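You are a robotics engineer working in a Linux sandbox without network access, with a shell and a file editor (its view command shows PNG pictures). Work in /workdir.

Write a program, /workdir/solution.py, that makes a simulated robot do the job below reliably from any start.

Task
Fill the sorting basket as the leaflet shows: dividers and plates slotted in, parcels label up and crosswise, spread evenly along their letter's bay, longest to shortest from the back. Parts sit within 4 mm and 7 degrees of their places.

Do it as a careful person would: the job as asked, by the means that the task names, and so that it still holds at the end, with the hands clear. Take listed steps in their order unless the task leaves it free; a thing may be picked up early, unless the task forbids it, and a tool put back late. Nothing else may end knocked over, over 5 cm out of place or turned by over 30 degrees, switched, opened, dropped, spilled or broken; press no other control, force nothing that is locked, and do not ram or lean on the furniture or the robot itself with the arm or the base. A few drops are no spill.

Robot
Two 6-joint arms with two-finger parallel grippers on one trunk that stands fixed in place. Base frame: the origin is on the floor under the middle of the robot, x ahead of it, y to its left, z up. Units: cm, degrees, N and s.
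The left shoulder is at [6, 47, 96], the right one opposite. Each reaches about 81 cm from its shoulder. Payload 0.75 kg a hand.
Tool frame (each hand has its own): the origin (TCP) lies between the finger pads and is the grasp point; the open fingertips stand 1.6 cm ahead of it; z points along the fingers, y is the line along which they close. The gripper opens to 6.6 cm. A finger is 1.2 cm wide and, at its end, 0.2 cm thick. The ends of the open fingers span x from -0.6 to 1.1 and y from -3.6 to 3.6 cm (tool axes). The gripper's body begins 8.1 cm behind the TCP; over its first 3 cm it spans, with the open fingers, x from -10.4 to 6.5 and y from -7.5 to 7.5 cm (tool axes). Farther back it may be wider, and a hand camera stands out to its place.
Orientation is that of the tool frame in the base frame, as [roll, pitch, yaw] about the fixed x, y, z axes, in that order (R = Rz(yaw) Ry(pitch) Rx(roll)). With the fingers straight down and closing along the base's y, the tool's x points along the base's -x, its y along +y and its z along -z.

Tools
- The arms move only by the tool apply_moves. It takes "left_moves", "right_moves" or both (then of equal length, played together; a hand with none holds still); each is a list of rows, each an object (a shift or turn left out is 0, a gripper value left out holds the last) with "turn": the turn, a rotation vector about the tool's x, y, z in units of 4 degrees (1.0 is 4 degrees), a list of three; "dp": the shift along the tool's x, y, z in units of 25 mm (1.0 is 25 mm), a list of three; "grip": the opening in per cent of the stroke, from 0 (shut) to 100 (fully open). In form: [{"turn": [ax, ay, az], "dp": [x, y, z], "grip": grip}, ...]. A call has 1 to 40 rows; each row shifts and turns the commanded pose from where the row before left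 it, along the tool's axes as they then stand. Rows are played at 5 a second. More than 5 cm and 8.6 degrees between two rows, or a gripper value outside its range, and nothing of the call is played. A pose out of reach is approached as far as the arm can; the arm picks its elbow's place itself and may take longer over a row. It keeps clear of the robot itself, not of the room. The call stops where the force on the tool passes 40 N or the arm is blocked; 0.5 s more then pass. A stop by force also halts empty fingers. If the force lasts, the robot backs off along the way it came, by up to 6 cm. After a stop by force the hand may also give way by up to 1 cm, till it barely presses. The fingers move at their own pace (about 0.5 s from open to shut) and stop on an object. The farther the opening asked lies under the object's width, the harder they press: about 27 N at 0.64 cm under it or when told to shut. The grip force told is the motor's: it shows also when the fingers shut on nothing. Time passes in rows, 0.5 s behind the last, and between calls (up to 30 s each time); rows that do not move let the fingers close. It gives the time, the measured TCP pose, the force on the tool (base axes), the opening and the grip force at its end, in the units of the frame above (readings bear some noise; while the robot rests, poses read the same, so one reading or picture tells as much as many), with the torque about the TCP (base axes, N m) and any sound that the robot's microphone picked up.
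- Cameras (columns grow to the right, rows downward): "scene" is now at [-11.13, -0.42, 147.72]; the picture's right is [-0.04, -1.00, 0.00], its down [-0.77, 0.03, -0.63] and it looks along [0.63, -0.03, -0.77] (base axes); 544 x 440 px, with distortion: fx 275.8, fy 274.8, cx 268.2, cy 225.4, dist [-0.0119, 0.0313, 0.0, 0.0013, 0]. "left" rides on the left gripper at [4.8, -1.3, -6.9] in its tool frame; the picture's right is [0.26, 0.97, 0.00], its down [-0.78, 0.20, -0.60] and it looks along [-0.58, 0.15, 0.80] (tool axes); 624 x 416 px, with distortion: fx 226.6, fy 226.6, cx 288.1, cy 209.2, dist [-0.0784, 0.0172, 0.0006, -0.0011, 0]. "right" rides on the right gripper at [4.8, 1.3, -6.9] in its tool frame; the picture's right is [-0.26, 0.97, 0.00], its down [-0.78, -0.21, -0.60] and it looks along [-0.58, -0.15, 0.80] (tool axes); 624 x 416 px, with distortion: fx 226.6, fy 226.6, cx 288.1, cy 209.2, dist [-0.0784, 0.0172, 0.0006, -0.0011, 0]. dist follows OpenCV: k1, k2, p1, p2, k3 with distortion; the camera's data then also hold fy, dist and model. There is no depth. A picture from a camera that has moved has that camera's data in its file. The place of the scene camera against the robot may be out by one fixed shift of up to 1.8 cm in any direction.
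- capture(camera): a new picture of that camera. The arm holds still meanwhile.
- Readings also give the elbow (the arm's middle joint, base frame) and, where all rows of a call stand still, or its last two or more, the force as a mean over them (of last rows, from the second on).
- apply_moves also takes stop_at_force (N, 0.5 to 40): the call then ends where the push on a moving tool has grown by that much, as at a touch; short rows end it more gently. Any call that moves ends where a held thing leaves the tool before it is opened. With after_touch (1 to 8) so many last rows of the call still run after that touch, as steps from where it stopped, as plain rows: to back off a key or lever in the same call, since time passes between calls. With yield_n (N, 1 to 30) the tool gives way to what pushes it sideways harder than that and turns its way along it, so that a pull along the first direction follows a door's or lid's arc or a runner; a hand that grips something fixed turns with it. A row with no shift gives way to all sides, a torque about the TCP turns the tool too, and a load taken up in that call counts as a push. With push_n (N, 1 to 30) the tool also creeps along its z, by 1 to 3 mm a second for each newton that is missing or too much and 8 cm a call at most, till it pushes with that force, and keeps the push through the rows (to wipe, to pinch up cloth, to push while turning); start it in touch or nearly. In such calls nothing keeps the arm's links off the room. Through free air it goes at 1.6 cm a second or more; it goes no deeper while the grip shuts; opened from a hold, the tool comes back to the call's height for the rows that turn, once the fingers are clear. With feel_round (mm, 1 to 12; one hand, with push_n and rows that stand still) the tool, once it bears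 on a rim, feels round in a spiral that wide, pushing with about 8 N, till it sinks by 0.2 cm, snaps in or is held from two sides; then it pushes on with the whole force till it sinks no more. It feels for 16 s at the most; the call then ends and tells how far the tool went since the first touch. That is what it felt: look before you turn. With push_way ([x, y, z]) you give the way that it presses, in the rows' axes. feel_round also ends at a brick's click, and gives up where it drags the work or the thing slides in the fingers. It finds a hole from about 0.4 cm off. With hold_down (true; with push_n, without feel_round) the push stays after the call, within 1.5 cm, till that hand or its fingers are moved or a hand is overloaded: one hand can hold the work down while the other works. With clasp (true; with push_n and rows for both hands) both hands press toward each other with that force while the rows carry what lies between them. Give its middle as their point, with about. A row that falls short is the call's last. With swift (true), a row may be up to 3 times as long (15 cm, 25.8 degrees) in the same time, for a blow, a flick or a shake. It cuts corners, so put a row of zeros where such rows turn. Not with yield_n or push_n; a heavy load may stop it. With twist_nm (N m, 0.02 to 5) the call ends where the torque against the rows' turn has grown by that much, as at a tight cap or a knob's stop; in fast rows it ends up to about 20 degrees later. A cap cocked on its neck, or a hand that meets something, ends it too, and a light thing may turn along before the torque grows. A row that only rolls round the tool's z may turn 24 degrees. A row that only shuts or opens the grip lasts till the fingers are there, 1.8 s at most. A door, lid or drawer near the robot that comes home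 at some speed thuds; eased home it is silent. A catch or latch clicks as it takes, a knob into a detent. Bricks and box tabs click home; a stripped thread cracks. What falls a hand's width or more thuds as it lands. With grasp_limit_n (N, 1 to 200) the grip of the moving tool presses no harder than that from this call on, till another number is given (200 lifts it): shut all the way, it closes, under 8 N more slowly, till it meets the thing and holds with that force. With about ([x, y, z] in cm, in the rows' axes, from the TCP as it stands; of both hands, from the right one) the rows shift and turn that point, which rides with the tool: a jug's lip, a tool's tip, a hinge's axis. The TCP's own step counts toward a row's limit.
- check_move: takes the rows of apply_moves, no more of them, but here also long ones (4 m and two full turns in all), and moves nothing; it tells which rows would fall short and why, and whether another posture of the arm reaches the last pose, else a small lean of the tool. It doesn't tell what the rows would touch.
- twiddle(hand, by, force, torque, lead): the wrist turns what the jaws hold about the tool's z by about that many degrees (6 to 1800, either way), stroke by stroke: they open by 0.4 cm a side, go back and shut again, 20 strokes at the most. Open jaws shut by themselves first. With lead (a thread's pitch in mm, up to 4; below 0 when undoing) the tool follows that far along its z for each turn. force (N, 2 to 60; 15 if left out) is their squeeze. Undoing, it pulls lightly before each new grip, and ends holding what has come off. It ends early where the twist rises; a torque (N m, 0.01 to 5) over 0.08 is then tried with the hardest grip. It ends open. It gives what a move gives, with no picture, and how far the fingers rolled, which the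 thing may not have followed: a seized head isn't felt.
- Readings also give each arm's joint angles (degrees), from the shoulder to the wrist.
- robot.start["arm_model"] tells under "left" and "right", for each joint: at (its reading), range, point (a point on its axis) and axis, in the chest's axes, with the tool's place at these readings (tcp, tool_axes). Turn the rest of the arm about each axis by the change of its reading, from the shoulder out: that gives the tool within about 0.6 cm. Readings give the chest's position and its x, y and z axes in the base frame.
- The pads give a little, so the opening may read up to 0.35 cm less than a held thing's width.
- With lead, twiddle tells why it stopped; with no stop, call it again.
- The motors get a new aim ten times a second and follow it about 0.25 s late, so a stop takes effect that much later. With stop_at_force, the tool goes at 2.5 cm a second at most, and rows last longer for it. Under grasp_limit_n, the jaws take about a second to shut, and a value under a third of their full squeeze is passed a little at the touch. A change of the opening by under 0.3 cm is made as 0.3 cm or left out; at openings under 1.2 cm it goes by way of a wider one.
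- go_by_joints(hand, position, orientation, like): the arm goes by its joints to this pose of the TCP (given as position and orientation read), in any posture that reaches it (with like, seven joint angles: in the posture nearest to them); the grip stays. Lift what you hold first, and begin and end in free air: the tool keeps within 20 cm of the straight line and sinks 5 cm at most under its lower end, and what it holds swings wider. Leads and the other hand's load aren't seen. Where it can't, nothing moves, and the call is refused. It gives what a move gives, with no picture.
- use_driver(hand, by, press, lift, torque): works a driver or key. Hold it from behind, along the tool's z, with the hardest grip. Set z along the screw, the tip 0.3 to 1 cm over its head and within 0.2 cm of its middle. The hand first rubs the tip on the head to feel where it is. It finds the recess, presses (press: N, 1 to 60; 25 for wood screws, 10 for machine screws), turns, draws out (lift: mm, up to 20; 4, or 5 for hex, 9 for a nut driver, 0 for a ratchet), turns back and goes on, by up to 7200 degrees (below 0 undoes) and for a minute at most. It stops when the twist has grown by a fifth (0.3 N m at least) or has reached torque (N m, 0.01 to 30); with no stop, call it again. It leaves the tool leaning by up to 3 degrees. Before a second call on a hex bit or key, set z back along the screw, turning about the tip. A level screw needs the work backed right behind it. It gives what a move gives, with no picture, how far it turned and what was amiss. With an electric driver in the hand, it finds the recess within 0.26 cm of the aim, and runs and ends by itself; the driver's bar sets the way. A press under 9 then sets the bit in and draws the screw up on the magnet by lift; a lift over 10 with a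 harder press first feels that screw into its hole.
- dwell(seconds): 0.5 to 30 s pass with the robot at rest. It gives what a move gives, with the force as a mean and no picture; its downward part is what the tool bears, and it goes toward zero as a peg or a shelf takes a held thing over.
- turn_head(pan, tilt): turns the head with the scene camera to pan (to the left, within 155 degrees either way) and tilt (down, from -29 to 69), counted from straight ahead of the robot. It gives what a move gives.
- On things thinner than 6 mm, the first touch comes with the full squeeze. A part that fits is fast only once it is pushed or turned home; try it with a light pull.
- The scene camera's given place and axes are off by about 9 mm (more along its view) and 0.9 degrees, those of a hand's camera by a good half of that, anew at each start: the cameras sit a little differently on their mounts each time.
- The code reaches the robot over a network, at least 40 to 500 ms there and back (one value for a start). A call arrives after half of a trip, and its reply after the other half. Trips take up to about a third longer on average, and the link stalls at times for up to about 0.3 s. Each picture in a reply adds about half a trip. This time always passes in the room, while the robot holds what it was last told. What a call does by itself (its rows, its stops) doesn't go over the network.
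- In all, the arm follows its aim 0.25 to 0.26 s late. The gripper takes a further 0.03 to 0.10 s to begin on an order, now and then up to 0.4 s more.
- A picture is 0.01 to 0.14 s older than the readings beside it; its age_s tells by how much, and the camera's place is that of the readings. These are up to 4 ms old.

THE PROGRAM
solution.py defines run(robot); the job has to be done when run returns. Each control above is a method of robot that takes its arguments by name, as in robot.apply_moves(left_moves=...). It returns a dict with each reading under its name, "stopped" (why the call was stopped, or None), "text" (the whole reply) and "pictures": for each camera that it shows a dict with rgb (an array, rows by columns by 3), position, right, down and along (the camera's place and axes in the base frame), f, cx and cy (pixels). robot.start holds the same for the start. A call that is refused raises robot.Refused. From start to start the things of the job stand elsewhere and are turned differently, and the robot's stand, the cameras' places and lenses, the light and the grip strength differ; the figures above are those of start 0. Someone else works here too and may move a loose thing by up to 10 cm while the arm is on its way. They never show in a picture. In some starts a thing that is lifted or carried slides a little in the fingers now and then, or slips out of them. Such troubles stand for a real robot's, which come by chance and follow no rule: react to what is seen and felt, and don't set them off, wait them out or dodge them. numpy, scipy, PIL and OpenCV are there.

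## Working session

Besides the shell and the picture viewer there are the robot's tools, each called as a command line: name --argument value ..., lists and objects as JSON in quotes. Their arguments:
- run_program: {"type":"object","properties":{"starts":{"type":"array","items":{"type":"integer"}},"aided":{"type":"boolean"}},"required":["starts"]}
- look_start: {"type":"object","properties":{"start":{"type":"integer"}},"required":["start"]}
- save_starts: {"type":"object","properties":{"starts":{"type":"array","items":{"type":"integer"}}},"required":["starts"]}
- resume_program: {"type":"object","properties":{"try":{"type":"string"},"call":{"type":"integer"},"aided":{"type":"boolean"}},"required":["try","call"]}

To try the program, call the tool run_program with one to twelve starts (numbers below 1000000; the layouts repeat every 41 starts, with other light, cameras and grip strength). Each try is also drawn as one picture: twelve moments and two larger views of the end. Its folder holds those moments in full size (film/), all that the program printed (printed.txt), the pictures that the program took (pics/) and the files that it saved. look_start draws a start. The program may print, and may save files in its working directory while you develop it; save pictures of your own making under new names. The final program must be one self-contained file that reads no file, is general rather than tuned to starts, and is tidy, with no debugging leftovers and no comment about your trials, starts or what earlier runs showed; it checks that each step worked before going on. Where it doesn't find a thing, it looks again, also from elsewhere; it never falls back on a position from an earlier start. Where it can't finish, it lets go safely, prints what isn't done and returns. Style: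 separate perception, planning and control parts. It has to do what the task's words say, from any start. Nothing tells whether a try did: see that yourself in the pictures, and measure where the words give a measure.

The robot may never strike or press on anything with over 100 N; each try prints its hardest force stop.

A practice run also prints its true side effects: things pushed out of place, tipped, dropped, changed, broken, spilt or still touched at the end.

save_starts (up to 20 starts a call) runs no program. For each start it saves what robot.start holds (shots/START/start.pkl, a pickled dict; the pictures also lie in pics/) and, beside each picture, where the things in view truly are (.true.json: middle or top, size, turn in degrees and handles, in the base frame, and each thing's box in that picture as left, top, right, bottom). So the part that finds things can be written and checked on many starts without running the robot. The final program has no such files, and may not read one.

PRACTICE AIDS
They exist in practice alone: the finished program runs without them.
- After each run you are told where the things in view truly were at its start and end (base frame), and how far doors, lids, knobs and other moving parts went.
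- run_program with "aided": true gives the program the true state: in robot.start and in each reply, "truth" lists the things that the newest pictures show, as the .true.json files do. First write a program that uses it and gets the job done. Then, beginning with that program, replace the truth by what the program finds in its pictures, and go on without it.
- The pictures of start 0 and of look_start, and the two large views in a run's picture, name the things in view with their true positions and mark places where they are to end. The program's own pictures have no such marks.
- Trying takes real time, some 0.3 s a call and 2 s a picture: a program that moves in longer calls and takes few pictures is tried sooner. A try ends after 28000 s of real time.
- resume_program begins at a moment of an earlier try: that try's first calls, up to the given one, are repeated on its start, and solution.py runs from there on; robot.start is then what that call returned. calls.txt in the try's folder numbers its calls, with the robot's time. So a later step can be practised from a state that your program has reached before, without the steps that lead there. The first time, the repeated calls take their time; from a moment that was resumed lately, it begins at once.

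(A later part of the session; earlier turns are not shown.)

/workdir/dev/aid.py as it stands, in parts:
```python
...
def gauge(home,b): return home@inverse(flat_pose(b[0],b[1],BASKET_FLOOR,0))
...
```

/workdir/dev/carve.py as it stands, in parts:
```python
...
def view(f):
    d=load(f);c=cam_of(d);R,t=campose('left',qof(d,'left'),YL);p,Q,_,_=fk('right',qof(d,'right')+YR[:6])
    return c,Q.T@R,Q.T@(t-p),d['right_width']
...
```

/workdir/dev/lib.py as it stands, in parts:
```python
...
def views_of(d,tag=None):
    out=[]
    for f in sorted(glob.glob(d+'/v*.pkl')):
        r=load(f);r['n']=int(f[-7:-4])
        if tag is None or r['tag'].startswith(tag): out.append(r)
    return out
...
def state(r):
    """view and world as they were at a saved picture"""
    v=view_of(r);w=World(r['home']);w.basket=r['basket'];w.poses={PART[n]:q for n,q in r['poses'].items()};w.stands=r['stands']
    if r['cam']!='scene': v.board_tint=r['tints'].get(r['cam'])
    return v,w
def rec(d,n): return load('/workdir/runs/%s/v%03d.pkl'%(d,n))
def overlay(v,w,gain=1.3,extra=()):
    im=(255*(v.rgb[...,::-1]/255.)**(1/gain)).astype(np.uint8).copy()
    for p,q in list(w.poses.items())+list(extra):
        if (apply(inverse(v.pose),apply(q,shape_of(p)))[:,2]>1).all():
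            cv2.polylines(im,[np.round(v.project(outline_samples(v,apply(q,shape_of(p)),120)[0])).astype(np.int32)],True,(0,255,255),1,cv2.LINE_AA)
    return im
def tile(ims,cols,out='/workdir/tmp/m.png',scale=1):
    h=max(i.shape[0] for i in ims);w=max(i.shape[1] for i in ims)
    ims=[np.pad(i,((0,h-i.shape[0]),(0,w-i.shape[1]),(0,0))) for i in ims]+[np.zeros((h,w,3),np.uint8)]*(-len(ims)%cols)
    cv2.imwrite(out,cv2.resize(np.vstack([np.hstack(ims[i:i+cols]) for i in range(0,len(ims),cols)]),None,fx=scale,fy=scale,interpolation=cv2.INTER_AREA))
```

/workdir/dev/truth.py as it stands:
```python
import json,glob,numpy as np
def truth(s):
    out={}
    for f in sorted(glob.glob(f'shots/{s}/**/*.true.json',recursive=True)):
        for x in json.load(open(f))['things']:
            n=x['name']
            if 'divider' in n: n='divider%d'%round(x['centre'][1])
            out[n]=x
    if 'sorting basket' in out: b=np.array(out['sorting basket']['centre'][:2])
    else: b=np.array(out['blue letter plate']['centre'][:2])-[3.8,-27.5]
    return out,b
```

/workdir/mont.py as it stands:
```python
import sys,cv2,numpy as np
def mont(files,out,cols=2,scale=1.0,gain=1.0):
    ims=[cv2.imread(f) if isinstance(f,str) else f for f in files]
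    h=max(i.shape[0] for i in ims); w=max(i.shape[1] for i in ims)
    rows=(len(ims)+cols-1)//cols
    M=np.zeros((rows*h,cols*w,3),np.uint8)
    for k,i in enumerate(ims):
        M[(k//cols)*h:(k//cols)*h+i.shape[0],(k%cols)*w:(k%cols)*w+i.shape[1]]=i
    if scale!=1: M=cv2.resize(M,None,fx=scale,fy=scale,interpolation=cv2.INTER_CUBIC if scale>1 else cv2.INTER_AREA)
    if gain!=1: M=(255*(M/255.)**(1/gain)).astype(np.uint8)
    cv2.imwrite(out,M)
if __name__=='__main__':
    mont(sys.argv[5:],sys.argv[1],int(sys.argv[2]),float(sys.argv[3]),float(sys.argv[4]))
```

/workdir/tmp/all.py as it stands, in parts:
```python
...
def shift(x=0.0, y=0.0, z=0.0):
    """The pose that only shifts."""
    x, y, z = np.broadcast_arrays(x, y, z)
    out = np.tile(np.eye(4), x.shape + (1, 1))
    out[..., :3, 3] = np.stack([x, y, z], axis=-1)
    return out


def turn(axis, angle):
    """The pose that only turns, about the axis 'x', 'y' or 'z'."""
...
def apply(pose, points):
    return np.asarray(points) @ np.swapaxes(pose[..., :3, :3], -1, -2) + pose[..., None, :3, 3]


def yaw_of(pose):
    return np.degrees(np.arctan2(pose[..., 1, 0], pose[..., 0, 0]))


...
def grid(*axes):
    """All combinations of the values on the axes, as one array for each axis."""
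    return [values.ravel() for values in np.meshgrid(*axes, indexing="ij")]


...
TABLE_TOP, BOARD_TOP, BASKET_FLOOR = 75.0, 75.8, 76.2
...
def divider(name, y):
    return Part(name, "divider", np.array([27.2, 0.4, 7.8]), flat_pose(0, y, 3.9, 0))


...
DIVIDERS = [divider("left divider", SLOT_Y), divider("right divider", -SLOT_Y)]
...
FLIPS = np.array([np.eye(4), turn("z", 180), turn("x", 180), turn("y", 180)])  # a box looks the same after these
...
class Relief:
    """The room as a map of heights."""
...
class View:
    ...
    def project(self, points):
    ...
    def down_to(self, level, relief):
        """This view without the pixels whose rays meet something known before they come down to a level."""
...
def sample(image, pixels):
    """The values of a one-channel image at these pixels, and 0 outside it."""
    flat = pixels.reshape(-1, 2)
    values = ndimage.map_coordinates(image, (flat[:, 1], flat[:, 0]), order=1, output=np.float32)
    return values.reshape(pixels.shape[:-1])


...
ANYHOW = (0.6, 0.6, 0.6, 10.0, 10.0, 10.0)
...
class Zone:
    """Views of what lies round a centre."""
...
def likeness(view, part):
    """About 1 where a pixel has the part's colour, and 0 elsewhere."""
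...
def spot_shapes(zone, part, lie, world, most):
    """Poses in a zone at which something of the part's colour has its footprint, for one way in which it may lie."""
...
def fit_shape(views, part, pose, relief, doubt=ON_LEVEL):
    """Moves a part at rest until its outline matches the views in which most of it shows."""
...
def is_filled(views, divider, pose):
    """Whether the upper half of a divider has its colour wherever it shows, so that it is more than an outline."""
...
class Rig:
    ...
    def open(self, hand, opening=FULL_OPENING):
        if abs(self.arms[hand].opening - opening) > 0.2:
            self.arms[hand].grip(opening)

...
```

```bash
cd /workdir && cat > tmp/fd2.py <<'EOF'
from lib import *
ims=[]
for d in ('043_start9','041_start1','041_start2','038_start5','024_start3','041_start11','038_start15'):
    try: A=views_of('/workdir/runs/'+d)
    except Exception as e: print(d,e);continue
    R=[r for r in A if r['cam']!='scene' and r['truth'] and any('divider' in t['name'] and t['tilt']>9 for t in r['truth'])]
    print(d,len(A),[(r['n'],r['tag'][:8],r['cam'][0]) for r in R][:40])
    seen=[]
    for r in R:
        for t in r['truth']:
            if 'divider' in t['name'] and t['tilt']>9:
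                k=(tuple(np.round(t['centre'],0)),round(t['tilt']/5))
                if k not in seen: seen.append(k);print('   ',r['n'],t)
EOF
PYTHONPATH=dev:$PYTHONPATH python3 tmp/fd2.py
```

```text
043_start9 57 [(44, 'relocate', 'l'), (45, 'search l', 'r'), (46, 'search l', 'r'), (47, 'search l', 'r'), (48, 'confirm ', 'r'), (49, 'grip rig', 'r'), (50, 'grip rig', 'r'), (51, 'grip rig', 'r'), (52, 'confirm ', 'r'), (53, 'grip rig', 'r'), (54, 'grip rig', 'r'), (55, 'grip rig', 'r')]
    44 {'name': 'basket divider', 'centre': [49.6, -25.8, 78.9], 'size': [0.4, 27.2, 7.8], 'yaw': -90.0, 'tilt': 40, 'foot_top_z': [75.8, 82.0]}
041_start1 55 [(44, 'relocate', 'l'), (45, 'fallen', 'r'), (46, 'fallen', 'r'), (47, 'fallen', 'r'), (48, 'fallen', 'r'), (49, 'fallen', 'r'), (50, 'fallen', 'r'), (51, 'fallen', 'r'), (52, 'fallen', 'r'), (53, 'fallen', 'r')]
    44 {'name': 'basket divider', 'centre': [45.1, -41.5, 78.4], 'size': [0.4, 27.2, 7.8], 'yaw': -90.0, 'tilt': 75, 'foot_top_z': [77.2, 79.6]}
041_start2 58 [(44, 'relocate', 'l'), (45, 'fallen', 'r'), (46, 'fallen', 'r'), (47, 'fallen', 'r'), (48, 'fallen', 'r'), (49, 'fallen', 'r'), (50, 'fallen', 'r'), (51, 'fallen', 'r'), (52, 'fallen', 'r'), (53, 'fallen', 'r'), (54, 'fallen', 'r'), (55, 'fallen', 'r'), (56, 'fallen', 'r')]
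    44 {'name': 'basket divider', 'centre': [43.5, -32.6, 79.9], 'size': [0.4, 27.2, 7.8], 'yaw': -90.0, 'tilt': 45, 'foot_top_z': [77.0, 82.8]}
038_start5 231 [(163, 'grip lef', 'l'), (165, 'relocate', 'r'), (166, 'grip lef', 'l'), (167, 'grip lef', 'l'), (168, 'grip lef', 'l'), (169, 'grip lef', 'l'), (170, 'grip lef', 'l'), (171, 'grip lef', 'l'), (172, 'grip lef', 'l'), (173, 'grip lef', 'l'), (174, 'grip lef', 'l'), (175, 'grip lef', 'l'), (176, 'grip lef', 'l'), (177, 'grip lef', 'l'), (178, 'grip lef', 'l'), (180, 'relocate', 'r'), (181, 'grip lef', 'l'), (182, 'grip lef', 'l'), (183, 'grip lef', 'l'), (184, 'grip lef', 'l'), (185, 'grip lef', 'l'), (186, 'grip lef', 'l'), (187, 'grip lef', 'l'), (188, 'grip lef', 'l'), (189, 'grip lef', 'l'), (190, 'grip lef', 'l'), (191, 'grip lef', 'l'), (192, 'grip lef', 'l'), (193, 'grip lef', 'l'), (195, 'relocate', 'r'), (196, 'grip lef', 'l'), (197, 'grip lef', 'l'), (198, 'grip lef', 'l'), (199, 'grip lef', 'l'), (200, 'grip lef', 'l'), (201, 'grip lef', 'l'), (202, 'grip lef', 'l'), (203, 'grip lef', 'l'), (204, 'grip lef', 'l'), (205, 'grip lef', 'l')]
    163 {'name': 'basket divider', 'centre': [43.2, 1.4, 88.3], 'size': [0.4, 27.2, 7.8], 'yaw': -92.0, 'tilt': 15, 'foot_top_z': [81.0, 95.6]}
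    165 {'name': 'basket divider', 'centre': [35.2, 46.3, 106.5], 'size': [0.4, 27.2, 7.8], 'yaw': -89.0, 'tilt': 15, 'foot_top_z': [99.2, 113.8]}
    166 {'name': 'basket divider', 'centre': [43.7, 1.9, 93.9], 'size': [0.4, 27.2, 7.8], 'yaw': -94.0, 'tilt': 15, 'foot_top_z': [86.7, 101.2]}
    167 {'name': 'basket divider', 'centre': [44.8, 2.2, 88.0], 'size': [0.4, 27.2, 7.8], 'yaw': -94.0, 'tilt': 15, 'foot_top_z': [80.8, 95.3]}
    168 {'name': 'basket divider', 'centre': [45.0, 1.5, 89.0], 'size': [0.4, 27.2, 7.8], 'yaw': -94.0, 'tilt': 27, 'foot_top_z': [79.5, 98.6]}
    169 {'name': 'basket divider', 'centre': [45.1, 1.2, 89.3], 'size': [0.4, 27.2, 7.8], 'yaw': -95.0, 'tilt': 27, 'foot_top_z': [79.7, 98.9]}
    172 {'name': 'basket divider', 'centre': [45.1, 1.5, 89.5], 'size': [0.4, 27.2, 7.8], 'yaw': -94.0, 'tilt': 27, 'foot_top_z': [79.8, 99.1]}
    173 {'name': 'basket divider', 'centre': [45.4, 1.3, 89.5], 'size': [0.4, 27.2, 7.8], 'yaw': -94.0, 'tilt': 27, 'foot_top_z': [79.8, 99.1]}
    175 {'name': 'basket divider', 'centre': [45.5, 1.4, 89.5], 'size': [0.4, 27.2, 7.8], 'yaw': -94.0, 'tilt': 27, 'foot_top_z': [79.8, 99.2]}
    180 {'name': 'basket divider', 'centre': [35.4, 46.0, 107.0], 'size': [0.4, 27.2, 7.8], 'yaw': -90.0, 'tilt': 21, 'foot_top_z': [98.5, 115.5]}
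    181 {'name': 'basket divider', 'centre': [44.2, 2.0, 95.2], 'size': [0.4, 27.2, 7.8], 'yaw': -95.0, 'tilt': 21, 'foot_top_z': [86.6, 103.8]}
    182 {'name': 'basket divider', 'centre': [45.1, 2.1, 89.2], 'size': [0.4, 27.2, 7.8], 'yaw': -94.0, 'tilt': 20, 'foot_top_z': [80.8, 97.5]}
    183 {'name': 'basket divider', 'centre': [45.6, 1.4, 89.8], 'size': [0.4, 27.2, 7.8], 'yaw': -94.0, 'tilt': 28, 'foot_top_z': [80.0, 99.5]}
    196 {'name': 'basket divider', 'centre': [44.1, 1.4, 95.6], 'size': [0.4, 27.2, 7.8], 'yaw': -95.0, 'tilt': 22, 'foot_top_z': [87.0, 104.3]}
    210 {'name': 'basket divider', 'centre': [35.3, 45.9, 107.6], 'size': [0.4, 27.2, 7.8], 'yaw': -90.0, 'tilt': 25, 'foot_top_z': [98.3, 116.8]}
    211 {'name': 'basket divider', 'centre': [39.8, 3.3, 95.7], 'size': [0.4, 27.2, 7.8], 'yaw': -90.0, 'tilt': 24, 'foot_top_z': [86.6, 104.7]}
    215 {'name': 'basket divider', 'centre': [39.3, 2.8, 95.1], 'size': [0.4, 27.2, 7.8], 'yaw': -90.0, 'tilt': 21, 'foot_top_z': [86.7, 103.6]}
    216 {'name': 'basket divider', 'centre': [40.5, 2.9, 89.1], 'size': [0.4, 27.2, 7.8], 'yaw': -91.0, 'tilt': 21, 'foot_top_z': [80.7, 97.5]}
    220 {'name': 'basket divider', 'centre': [47.0, -45.3, 77.6], 'size': [0.4, 27.2, 7.8], 'yaw': -175.0, 'tilt': 90, 'foot_top_z': [77.4, 77.8]}
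024_start3 220 [(47, 'relocate', 'l'), (48, 'search r', 'r'), (49, 'search r', 'r'), (50, 'search r', 'r'), (51, 'search r', 'r'), (52, 'search r', 'r'), (53, 'confirm ', 'r'), (54, 'grip pla', 'r'), (55, 'offer pl', 'l'), (56, 'grip pla', 'l'), (57, 'offer pl', 'r'), (58, 'offer pl', 'r'), (59, 'offer pl', 'l'), (60, 'confirm ', 'r'), (61, 'grip pla', 'r'), (62, 'offer pl', 'l'), (63, 'offer pl', 'l'), (64, 'offer pl', 'l'), (65, 'offer pl', 'r'), (66, 'slide', 'l'), (67, 'slide', 'r'), (68, 'slide', 'l'), (69, 'slide', 'r'), (70, 'slide', 'l'), (71, 'slide', 'r'), (72, 'slide', 'l'), (73, 'slide', 'r'), (74, 'slide', 'l'), (75, 'slide', 'r'), (77, 'relocate', 'l'), (78, 'confirm ', 'r'), (79, 'grip pla', 'r'), (80, 'offer pl', 'l'), (81, 'offer pl', 'l'), (82, 'offer pl', 'r'), (83, 'slide', 'l'), (84, 'slide', 'r'), (85, 'slide', 'l'), (86, 'slide', 'r'), (87, 'slide', 'l')]
    47 {'name': 'basket divider', 'centre': [53.8, -36.1, 77.6], 'size': [0.4, 27.2, 7.8], 'yaw': 160.0, 'tilt': 90, 'foot_top_z': [77.4, 77.8]}
041_start11 75 []
038_start15 155 []
```

```bash
cd /workdir && cat > tmp/fd3.py <<'EOF'
from lib import *
ims=[]
for d,ns in (('043_start9',(45,46)),('041_start1',(45,46)),('041_start2',(45,46)),('024_start3',(48,49))):
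    for n in ns:
        v,w=state(rec(d,n))
        if v.board_tint is None: print('no tint');continue
        L=likeness(v,DIVIDERS[0])*v.free
        ims+=[overlay(v,w),cv2.cvtColor((255*L).astype(np.uint8),cv2.COLOR_GRAY2BGR)]
tile(ims,4,scale=.75)
EOF
PYTHONPATH=dev:$PYTHONPATH python3 tmp/fd3.py
```

```text
(no output)
```

View /workdir/tmp/m.png

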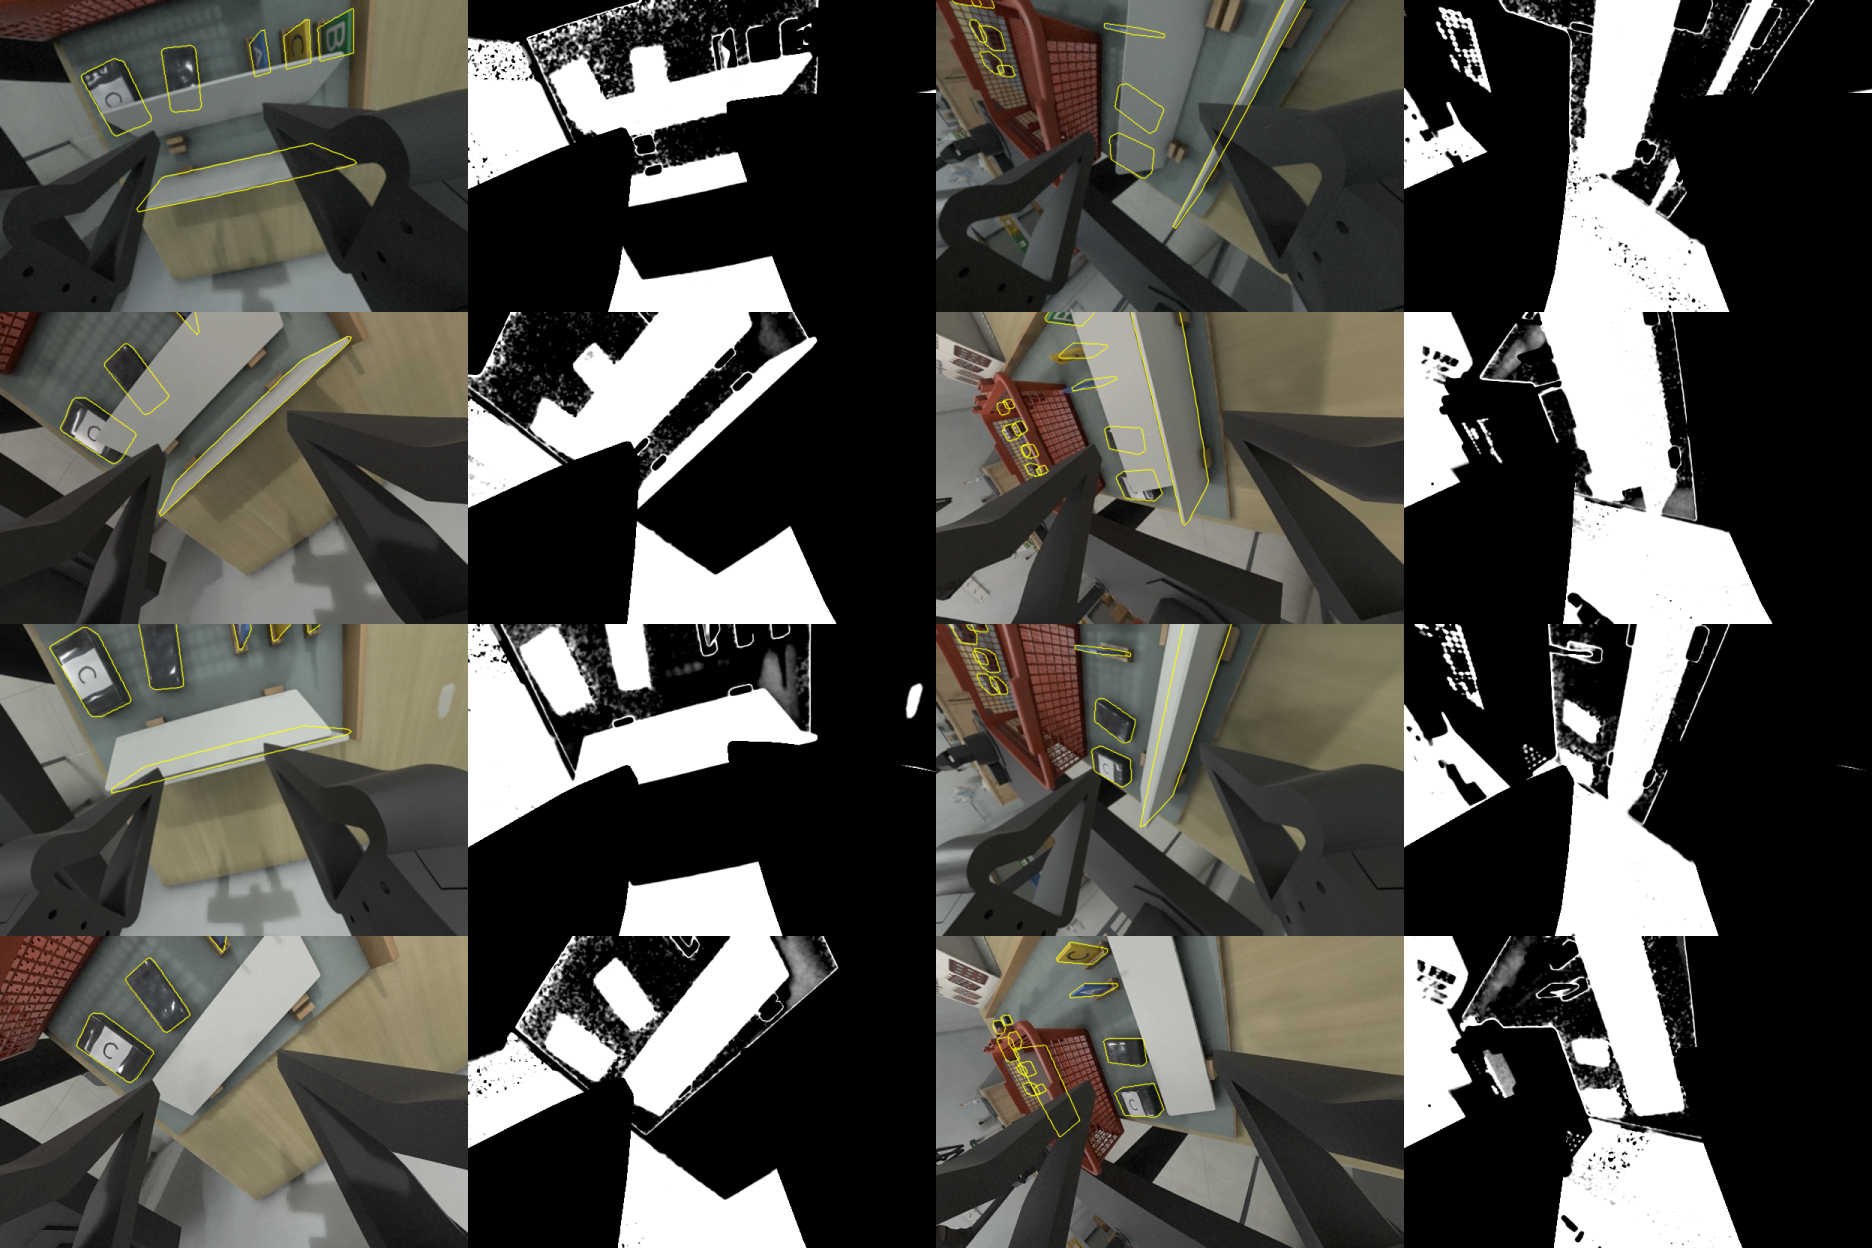

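```bash
cd /workdir; cat src/10_geometry.py; sed -n 1,148p src/20_robot.py | grep -n -E "PAD|FINGERTIP|def " 
```

```text
"""Fill the sorting basket as its leaflet shows.

Lengths are in cm and angles in degrees. A pose is a 4 x 4 matrix, and most helpers also take stacks of poses.
The file has five parts: geometry and models, perception, planning, control, and the job itself.
"""
import collections
import contextlib
import copy
import functools
import itertools
from dataclasses import dataclass, field

import cv2
import numpy as np
from scipy import ndimage
from scipy.optimize import least_squares
from scipy.spatial import cKDTree
from scipy.spatial.transform import Rotation


class Trouble(Exception):
    """A step could not be done as planned."""


# ======================================================================================================================
# Geometry
# ======================================================================================================================

def shift(x=0.0, y=0.0, z=0.0):
    """The pose that only shifts."""
    x, y, z = np.broadcast_arrays(x, y, z)
    out = np.tile(np.eye(4), x.shape + (1, 1))
    out[..., :3, 3] = np.stack([x, y, z], axis=-1)
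    return out


def turn(axis, angle):
    """The pose that only turns, about the axis 'x', 'y' or 'z'."""
    angle = np.radians(angle)
    i, j = {"x": (1, 2), "y": (2, 0), "z": (0, 1)}[axis]
    out = np.tile(np.eye(4), np.shape(angle) + (1, 1))
    out[..., i, i] = out[..., j, j] = np.cos(angle)
    out[..., j, i] = np.sin(angle)
    out[..., i, j] = -np.sin(angle)
    return out


def make_pose(rotation, position):
    out = np.eye(4)
    out[:3, :3], out[:3, 3] = rotation, position
    return out


def flat_pose(x, y, z, yaw):
    return shift(x, y, z) @ turn("z", yaw)


def from_vector(vector):
    """The pose of a shift and a rotation vector."""
    return make_pose(Rotation.from_rotvec(vector[3:], degrees=True).as_matrix(), vector[:3])


def to_vector(pose):
    return np.r_[pose[:3, 3], Rotation.from_matrix(pose[:3, :3]).as_rotvec(degrees=True)]


def inverse(pose):
    out = np.zeros_like(pose)
    out[..., :3, :3] = np.swapaxes(pose[..., :3, :3], -1, -2)
    out[..., :3, 3:] = -out[..., :3, :3] @ pose[..., :3, 3:]
    out[..., 3, 3] = 1
    return out


def apply(pose, points):
    return np.asarray(points) @ np.swapaxes(pose[..., :3, :3], -1, -2) + pose[..., None, :3, 3]


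def yaw_of(pose):
    return np.degrees(np.arctan2(pose[..., 1, 0], pose[..., 0, 0]))


def levelled(pose, z):
    """The level pose at a height that has the place and the heading of a pose."""
    return flat_pose(*pose[:2, 3], z, yaw_of(pose))


def wrap(angle, period=360.0):
    return (angle + period / 2) % period - period / 2


def unit(vector):
    return vector / np.linalg.norm(vector, axis=-1, keepdims=True)


def difference(a, b):
    """How far two poses lie apart, as a length and an angle."""
    vector = to_vector(inverse(a) @ b)
    return np.linalg.norm(vector[:3]), np.linalg.norm(vector[3:])


def alike(a, b, length, angle):
    return all(np.less_equal(difference(a, b), (length, angle)))


def blend(a, b, step=0.5, angle=3.0):
    """Poses along the straight way from a to b, without a."""
    length, swing = difference(a, b)
    count = int(max(length / step, swing / angle)) + 1
    vector = to_vector(inverse(a) @ b)
    return np.array([a @ from_vector(vector * k / count) for k in range(1, count + 1)])


def grid(*axes):
    """All combinations of the values on the axes, as one array for each axis."""
    return [values.ravel() for values in np.meshgrid(*axes, indexing="ij")]


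def box_edges(low, high, spacing):
    """Points on the edges of a box."""
    points = np.column_stack(grid(*[np.linspace(a, b, int(np.ceil((b - a) / spacing)) + 1) for a, b in zip(low, high)]))
    return points[(np.isclose(points, low) | np.isclose(points, high)).sum(axis=1) >= 2]


def box_corners(half):
    return np.column_stack(grid((-1, 1), (-1, 1), (-1, 1))) * half


def box_distance(points, low, high):
    """The distance of points from a box, below zero inside it."""
    beyond = np.maximum(low - points, points - high)
    return np.linalg.norm(np.maximum(beyond, 0), axis=-1) + np.minimum(beyond.max(axis=-1), 0)


15:FULL_OPENING, FINGERTIP = 6.6, 1.6
16:PAD = np.array([0.15, 0.0, 0.9])  # where the fingers press, in the tool frame
26:def other(hand):
30:def read_tool(reply, hand):
36:def link_frames(hand, joints):
45:def tool_pose(hand, joints):
49:def solve_joints(hand, tool, excess=0.001):
71:    def __init__(self, hand, told_mount, errors=np.zeros((4, 6))):
76:    def tool(self, reading):
79:    def joints(self, reading):
83:    def reading(self, joints):
88:def joint_room(joints):
93:def gravity_moments(hand, joints):
105:def body_boxes(hand):
113:def finger_section(z):
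117:def finger_points(opening):
119:    z = np.r_[np.arange(-7.4, 0, 0.8), np.arange(0, FINGERTIP + 0.1, 0.4)]
131:def gripper_points(hand, opening):
137:def gripper_distance(hand, points, narrowest, widest):
142:                       np.maximum(FINGER[0, 0] - z, z - FINGERTIP)])
```

```bash
cd /workdir && cat src/60_arm.py src/62_rig.py
```

```text
# ======================================================================================================================
# Control: one arm
# ======================================================================================================================

class Slack:
    """Learns how far each joint rests from its command: it sags under weight and trails by its friction."""

    # For each joint: a constant part, a part for each kg cm of weight, the trail, and the trail for each kg cm.
    TYPICAL = np.array([(0, 0, 0.12, 0), (0, 0.0095, 0.1, 0.006), (0, 0.009, 0.4, 0), (0, 0.04, 0.2, 0),
                        (0, 0.03, 0.2, 0), (0, 0, 0.2, 0)])
    SPREAD = np.array([(0.05, 0, 0.1, 0), (0.2, 0.002, 0.2, 0.002), (0.2, 0.004, 0.2, 0.002), (0.1, 0.02, 0.1, 0.01),
                       (0.15, 0.02, 0.1, 0.01), (0.05, 0, 0.1, 0)])
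    SCATTER = np.array([0.13, 0.2, 0.3, 0.2, 0.22, 0.22])

    def __init__(self, hand):
        self.hand = hand
        self.weights, self.doubt = self.TYPICAL.copy(), None
        self.distrust()

    def distrust(self):
        """Makes it as quick to learn as at first."""
        self.doubt = np.array([np.diag(row ** 2) for row in self.SPREAD])

    def _terms(self, joints, direction):
        moment = gravity_moments(self.hand, joints)
        return np.stack([np.ones_like(moment), moment, -direction + 0 * moment, -direction * abs(moment)], axis=-1)

    def predict(self, joints, direction=0.0):
        """Reading minus command, for joints that move in these directions; 0 stands for a joint that stays."""
        return (self._terms(joints, direction) * self.weights).sum(axis=-1)

    def learn(self, joints, direction, seen):
        scatter = self.SCATTER.copy()
        scatter[1:3] *= max(72 / (joints[2] - 11), 1.0)  # shoulder and elbow land less surely in a stretched arm
        for joint, terms in enumerate(self._terms(joints, direction)):
            if direction[joint]:
                self.doubt[joint, 0, 0] += 0.02 ** 2
                spread = self.doubt[joint] @ terms
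                gain = spread / (terms @ spread + scatter[joint] ** 2)
                self.weights[joint] += gain * np.clip(seen[joint] - terms @ self.weights[joint], -0.8, 0.8)
                self.doubt[joint] -= np.outer(gain, spread)


def play(robot, commands, **options):
    """Plays joint commands as rows, given for one arm or for both."""
    rows = {arm.hand + "_moves": arm.rows(mine) for arm, mine in commands.items()}
    count = max(map(len, rows.values()))
    rows = {name: mine + [{"dp": [0, 0, 0]}] * (count - len(mine)) for name, mine in rows.items()}
    for first in range(0, count, 40):
        reply = robot.apply_moves(**{name: mine[first:first + 40] for name, mine in rows.items()}, **options)
        for arm, mine in commands.items():
            arm.read(reply)
            arm.command = arm.at_ease if reply["stopped"] else mine[-1]
        if reply["stopped"]:
            raise Trouble(f"a move was stopped: {reply['stopped']}")


class Arm:
    """Moves one arm to true tool poses, making up for its errors, sag and friction."""

    def __init__(self, robot, hand, calibration):
        self.robot, self.hand, self.calibration = robot, hand, calibration
        self.slack = Slack(hand)
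        self.reading = self.opening = self.force = None
        self.read(robot.start)
        self.command = self.at_ease

    def read(self, reply):
        self.reading = solve_joints(self.hand, read_tool(reply, self.hand), np.inf)
        self.opening, self.force = reply[self.hand + "_width"], np.array(reply[self.hand + "_wrist_force"])

    @property
    def at_ease(self):
        """The command under which the arm stays where it is and presses on nothing."""
        return self.reading - self.slack.predict(self.reading)

    @property
    def model(self):
        return self.calibration.models[self.hand]

    @property
    def joints(self):
        return self.model.joints(self.reading)

    @property
    def tool(self):
        return self.model.tool(self.reading)

    def rows(self, commands):
        poses = tool_pose(self.hand, np.vstack([self.command, commands]))
        stops = [poses[0], *np.concatenate([blend(a, b, 4.9, 8.5) for a, b in zip(poses, poses[1:])])]
        steps = [to_vector(inverse(a) @ b) for a, b in zip(stops, stops[1:])]
        return [{"dp": (step[:3] / 2.5).tolist(), "turn": (step[3:] / 4).tolist()} for step in steps]

    def commands_under_load(self, motions):
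        """Commands that take the tool along with these motions of the room, keeping the lead that a load needs."""
        path = solve_joints(self.hand, motions @ self.tool)
        if np.isnan(path).any():
            raise Trouble(f"the {self.hand} arm cannot reach there")
        return self.command + self.model.reading(path) - self.reading

    def relax(self):
        play(self.robot, {self: [self.at_ease]})

    def follow(self, path, speed=4.0, free=True, **options):
        """Runs along a path of true joint angles at up to this many cm a row. In free air it learns its slack."""
        start = self.reading
        path = np.vstack([start, self.model.reading(np.atleast_2d(path))])
        reach = np.r_[0, np.cumsum(np.linalg.norm(np.diff(path, axis=0) * JOINT_LEVER, axis=1) + 1e-9)]
        easing = [speed / 2] if reach[-1] > speed else []
        steps = easing + [speed] * int(np.ceil(max(reach[-1] / speed - 1, 0))) + easing + [speed / 4]
        stations = np.cumsum(steps) / sum(steps) * reach[-1]
        aims = np.column_stack([np.interp(stations, reach, column) for column in path.T])
        direction, reached, directions = np.zeros(6), start, []
        for aim in aims:
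            moves = (abs(aim - reached) > 0.1) | ((aim - reached) * direction > 0)
            direction, reached = np.where(moves, np.sign(aim - reached), direction), np.where(moves, aim, reached)
            directions.append(direction)
        play(self.robot, {self: aims - self.slack.predict(aims, np.array(directions))}, **options)
        if free:
            lag = 1.3 if np.linalg.norm(self.force) > 10 else 3.0
            if not alike(*tool_pose(self.hand, np.array([self.reading, aims[-1]])), lag, 7):
                self.relax()
                raise Trouble(f"something is in the way of the {self.hand} arm")
            last_stretch = aims[-1] - np.vstack([start, aims])[-4:][0]
            self.slack.learn(self.reading, direction * (last_stretch * direction > 0.7), self.reading - self.command)

    def through(self, poses, speed=2.0, **options):
        """Moves the tool through those of the poses that it can reach."""
        path = solve_joints(self.hand, np.asarray(poses))
        path = path[~np.isnan(path).any(axis=1)]
        if not len(path):
            raise Trouble(f"the {self.hand} arm cannot reach there")
        self.follow(path, speed, **options)

    def line(self, goal, speed=2.0, **options):
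        self.through(blend(self.tool, goal), speed, **options)

    def sinks(self, poses, lag):
        """Takes the tool slowly down through poses. Tells whether it ends less than the lag over the last of them."""
        self.through([*blend(self.tool, poses[0]), *poses[1:]], 0.75, free=False)
        return (self.tool - poses[-1])[2, 3] < lag

    def draw_up(self, height):
        """Raises the tool in short steps. At a jam it gives way sideways and pulls harder. Tells whether it got up."""
        start, jams = self.tool, 0
        while (risen := (self.tool - start)[2, 3]) < height and jams < 3:
            self.line(shift(z=risen + 1.3 + 0.6 * jams) @ start, 0.9, free=False)
            if (self.tool - start)[2, 3] < risen + 0.4:
                start, jams = shift(*0.03 * self.force[:2].clip(-12, 12)) @ start, jams + 1
                self.relax()
        return jams < 3

    def settle(self, goal, tolerance, point=(0, 0, 0), tries=8, free=True):
        """Corrects the pose until a point of the tool is within the tolerances (x, y, z and the turns about them).

        Every command lands with some scatter, so only the joints that are worth it are moved.
        """
        def error(reading):
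            tool = self.model.tool(reading)
            place = apply(goal, [point])[0] - apply(tool, [point])[0]
            return np.r_[place, to_vector(goal @ inverse(tool))[3:]] / tolerance

        choices = [np.array(choice, bool) for choice in itertools.product((0, 1), repeat=6)][1:]
        for _ in range(tries):
            wrong = error(self.reading)
            if max(np.hypot(*wrong[:2]), *abs(wrong[2:])) < 1:
                return
            effect = np.column_stack([(wrong - error(self.reading + 0.1 * axis)) / 0.1 for axis in np.eye(6)])
            scatter = ((effect * Slack.SCATTER) ** 2).sum(axis=0)
            steps = np.zeros((len(choices), 6))
            for step, choice in zip(steps, choices):
                part = effect[:, choice]
                step[choice] = np.linalg.solve(part.T @ part + 0.1 * np.eye(choice.sum()), part.T @ wrong)
            step = steps[np.argmin(((steps @ effect.T - wrong) ** 2).sum(axis=1) + 0.5 * (steps != 0) @ scatter)]
            before, direction = self.reading, np.sign(step)
            play(self.robot, {self: [before + step - self.slack.predict(before, direction)]})
            if free:
                self.slack.learn(self.reading, direction, self.reading - self.command)

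    def grip(self, opening, limit=200.0):
        """Opens or shuts the fingers, pressing with no more than the limit. If a stop halts them, they start again."""
        row = {"grip": float(np.clip(100 * opening / FULL_OPENING, 0, 100))}
        for _ in range(3):
            reply = self.robot.apply_moves(**{self.hand + "_moves": [row]}, grasp_limit_n=limit)
            self.read(reply)
            if not reply["stopped"]:
                return
            self.command = self.at_ease


# ======================================================================================================================
# Control: both arms in the known world
# ======================================================================================================================

@dataclass
class Held:
    part: Part
    grip: np.ndarray  # the tool's pose in the part's frame
    width: float
    origin: np.ndarray  # the pose from which the part was taken

    def __post_init__(self):
        self.first_grip = self.grip

    def fits(self, opening):
        """Whether the fingers stand as far apart as they do on the part, be it squared up or askew."""
        thickness = self.part.size[np.argmax(abs(self.grip[:3, 1]))]
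        return max(thickness - 0.45, 0.1) < opening < self.width + 0.25

    @property
    def pivots(self):
        """Whether this is a plate that is held by its edges, so that its slot can swing it upright."""
        return self.part.kind == "plate" and self.width > 1

    @property
    def final_grip(self):
        """The grip once the part is in place: a slot swings a plate back a little between the fingers."""
        give = 10.0 if self.pivots else 3.0 if self.part.kind == "plate" else 0.0
        swing = to_vector(inverse(self.grip) @ self.first_grip)[4]
        return self.grip @ shift(*PAD) @ turn("y", np.clip(swing, -give, give)) @ shift(*-PAD)


class Rig:
    """Takes the hands where they are wanted, one at a time, with the other arm out of the way."""

    PARKING = {hand: solve_joints(hand, shift(31, 46 * SIDE[hand], 108) @ turn("y", 180)) for hand in HANDS}

    def __init__(self, robot):
        self.robot = robot
        self.calibration = Calibration(robot.start)
        self.arms = {hand: Arm(robot, hand, self.calibration) for hand in HANDS}
        self.held = dict.fromkeys(HANDS)
        self.world = None

    def holder(self):
        return next((hand for hand in HANDS if self.held[hand]), None)

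    def points(self, hand):
        """Points on the gripper and on what it holds, in the tool frame."""
        points, held = gripper_points(hand, self.arms[hand].opening), self.held[hand]
        return np.vstack([points, held_points(held.part, held.grip)]) if held else points

    def obstacles(self, hand):
        obstacles, rival = Obstacles(self.world), other(hand)
        arm, held = self.arms[rival], self.held[rival]
        if not self.parked(rival):
            to_tool = inverse(arm.tool)
            obstacles.airborne.append(lambda p: gripper_distance(rival, apply(to_tool, p), arm.opening, arm.opening))
            if held:
                half = held.part.size / 2
                obstacles.airborne.append(lambda p: box_distance(apply(held.grip @ to_tool, p), -half, half))
        return obstacles

    def parked(self, hand):
        return travel(self.arms[hand].joints, self.PARKING[hand]) < 9

    def speed(self, hand):
        return 3.0 if self.held[hand] else 4.5

    def route(self, hand, joints):
        arm = self.arms[hand]
        arm.follow(plan_route(self.obstacles(hand), hand, arm.joints, joints, self.points(hand)), self.speed(hand))

    def park(self, *hands):
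        for hand in sorted(hands, key=lambda hand: -self.arms[hand].tool[2, 3]):
            if not self.parked(hand):
                self.route(hand, self.PARKING[hand])

    def go(self, hand, tool):
        self.park(other(hand))
        self.route(hand, solve_joints(hand, tool))

    def open(self, hand, opening=FULL_OPENING):
        if abs(self.arms[hand].opening - opening) > 0.2:
            self.arms[hand].grip(opening)

    def viewpoints(self, hand, target, distances, lowest=0.0):
        obstacles = self.obstacles(hand) if self.held[other(hand)] else Obstacles(self.world)
        return find_viewpoints(obstacles, hand, self.arms[hand].model.mount, np.asarray(target, float), distances,
                               self.points(hand), lowest)

    def go_to_view(self, hand, viewpoints, costs):
        """Goes to the cheapest viewpoint to which the arm has a route. Tells whether there is one."""
        arm = self.arms[hand]
        for best in np.argsort(costs + 0.02 * travel(viewpoints.joints, arm.joints))[:min(np.isfinite(costs).sum(), 4)]:
            if not self.held[other(hand)]:
                self.park(other(hand))
            try:
                route = plan_route(self.obstacles(hand), hand, arm.joints, viewpoints.joints[best], self.points(hand))
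            except Trouble:
                continue
            arm.follow(route, self.speed(hand))
            return True
        return False
```

```bash
cd /workdir && cat > tmp/fd4.py <<'EOF'
from lib import *
CASES=(('043_start9',(45,46,47)),('041_start1',(45,46,47)),('041_start1',(47,48,49)),('041_start2',(45,46,47)),('024_start3',(48,49,50)),('024_start3',(50,51,52)))
def votes(views, part, points):
    return np.array([sample(view.free * (2 * likeness(view, part) - 1), view.project(points)) for view in views])
def spot_leaning(views, divider, poses, most):
    maps=[view.free * (2 * likeness(view, divider) - 1) for view in views]
    random = np.random.default_rng(0)
    x, z = np.hstack([grid(np.linspace(-0.9, 0.9, 13), (-1, 1)), grid((-1, 1), np.linspace(-0.7, 0.7, 4))])
    rim = np.column_stack([x * (0.9575 + 0.0425 * z), 0 * x, z]) * divider.size / 2
    outward = np.column_stack([np.trunc(x), 0 * x, np.trunc(z)])
    for reach in (2.0, 1.6, 1.2, 0.9, 0.7, 0.5, 0.4):
        steps = reach * random.normal(size=(6, len(poses), 6000 // len(poses)))
        poses = (poses[:, None] @ shift(*steps[:3]) @ turn("x", 14 * steps[3]) @ turn("y", 3 * steps[4]) @ turn("z", 3 * steps[5])).reshape(-1, 4, 4)
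        inside, outside = (sum(sample(m, view.project(apply(poses, rim + sign * reach * outward))) for m,view in zip(maps,views)) for sign in (-1, 1))
        s=(inside-outside).mean(axis=1)
        poses = poses[np.argsort(-s)[:60]]
    return poses[:most],s.max()
def describe2(q): return '%s yaw %.0f tilt %.0f slope %.0f'%(q[:3,3],yaw_of(q),np.degrees(np.arccos(q[2,2])),np.degrees(np.arcsin(q[2,0])))
if __name__=='__main__':
  ims=[];out=[]
  for d,ns in CASES:
    R=[rec(d,n) for n in ns];V=[state(r)[0] for r in R];w=state(R[0])[1]
    t=[t for r in R for t in r['truth'] if 'divider' in t['name'] and t['tilt']>9][0]
    A=views_of('/workdir/runs/'+d);b=[t['centre'][:2] for r in A[:3] if r['truth'] for t in r['truth'] if t['name']=='sorting basket'][0];G=gauge(w.home,b)
    c=apply(G,[t['centre']])[0];print(d,'truth',c,t['yaw']+90,t['tilt'],t['foot_top_z'])
    part=[p for p in DIVIDERS if p not in w.poses][0]
    relief=Relief(w);zone=Zone(V,c+[2,2,0],12.);bare=Zone([v.down_to(BASKET_FLOOR+.6,relief) for v in V],zone.centre,12.)
    t0=time.time()
    seeds=np.array([p for lie in (np.eye(4),turn('x',90)) for p in spot_shapes(bare,part,lie,w,5)])
    print('  seeds',len(seeds),'%.1f s'%(time.time()-t0))
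    best=None
    for flip in FLIPS[::2]:
        P,s=spot_leaning(bare.views,part,seeds@flip,1)
        f=fit_shape(V,part,P[0],relief,ANYHOW)
        print('  %.2f'%s,describe2(P[0]),'->',describe2(f.pose),'%.2f %.2f'%(f.score,f.seen),is_filled(bare.views,part,f.pose),'%.1f s'%(time.time()-t0))
        if best is None or f.score>best.score: best=f
    out.append((d,w,part,best.pose))
    w2=copy.copy(w);w2.poses={}
    ims+=[overlay(v,w2,extra=[(part,best.pose)]) for v in V]
  tile(ims,3,scale=.8)
  pickle.dump([(d,w.home,w.basket,{p.name:q for p,q in w.poses.items()},w.stands,part.name,q) for d,w,part,q in out],open('tmp/fallen.pkl','wb'))
EOF
PYTHONPATH=dev:$PYTHONPATH python3 tmp/fd4.py
```

```text
043_start9 truth [ 48.81 -26.25  78.9 ] 0.0 40 [75.8, 82.0]
  seeds 2 0.3 s
  2.65 [ 49.7  -26.17  78.76] yaw -0 tilt 136 slope -2 -> [ 49.31 -26.17  78.97] yaw -0 tilt 138 slope -1 0.72 0.46 True 1.0 s
  2.82 [ 49.16 -26.25  79.07] yaw -0 tilt 44 slope 0 -> [ 48.99 -26.18  78.99] yaw -0 tilt 42 slope -1 0.77 0.46 True 1.7 s
041_start1 truth [ 44.8  -41.58  78.4 ] 0.0 75 [77.2, 79.6]
  seeds 2 0.3 s
  2.50 [ 44.66 -41.77  78.76] yaw -1 tilt 106 slope 1 -> [ 44.97 -41.65  78.9 ] yaw 0 tilt 99 slope -0 0.70 0.41 True 1.0 s
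  2.58 [ 44.42 -41.73  78.79] yaw -1 tilt 73 slope 2 -> [ 44.88 -41.66  78.89] yaw 0 tilt 80 slope 0 0.79 0.36 True 1.7 s
041_start1 truth [ 44.8  -41.58  78.4 ] 0.0 75 [77.2, 79.6]
  seeds 1 0.3 s
  2.52 [ 44.84 -41.89  78.93] yaw -0 tilt 108 slope 2 -> [ 44.82 -41.7   78.76] yaw -0 tilt 105 slope 2 0.53 0.46 True 1.0 s
  2.61 [ 44.59 -41.84  78.8 ] yaw -0 tilt 69 slope 2 -> [ 44.7  -41.72  78.84] yaw -0 tilt 74 slope 2 0.68 0.43 True 1.6 s
041_start2 truth [ 43.27 -32.47  79.9 ] 0.0 45 [77.0, 82.8]
  seeds 5 0.3 s
  3.45 [ 42.5  -33.27  79.09] yaw -0 tilt 70 slope 1 -> [ 42.92 -33.3   79.31] yaw -1 tilt 65 slope -1 0.57 0.67 True 1.0 s
  3.46 [ 42.47 -33.27  78.87] yaw 180 tilt 70 slope 1 -> [ 42.84 -33.3   79.3 ] yaw 180 tilt 65 slope 1 0.56 0.67 True 1.7 s
024_start3 truth [ 53.66 -36.8   77.6 ] 250.0 90 [77.4, 77.8]
  seeds 2 0.3 s
  4.24 [ 53.86 -36.72  77.99] yaw 5 tilt 94 slope -0 -> [ 54.13 -36.69  77.74] yaw 5 tilt 93 slope -0 0.63 0.77 True 0.9 s
  4.32 [ 53.26 -36.83  78.09] yaw 5 tilt 86 slope 0 -> [ 53.61 -36.74  77.77] yaw 5 tilt 87 slope 0 0.70 0.78 True 1.6 s
024_start3 truth [ 53.66 -36.8   77.6 ] 250.0 90 [77.4, 77.8]
  seeds 2 0.3 s
  4.58 [ 53.92 -36.83  78.12] yaw -174 tilt 88 slope 2 -> [ 53.64 -36.75  77.82] yaw -175 tilt 88 slope -0 0.71 0.83 True 1.0 s
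  4.63 [ 53.9  -36.71  78.04] yaw 5 tilt 88 slope -1 -> [ 53.64 -36.75  77.81] yaw 5 tilt 88 slope 0 0.71 0.83 True 1.7 s
```

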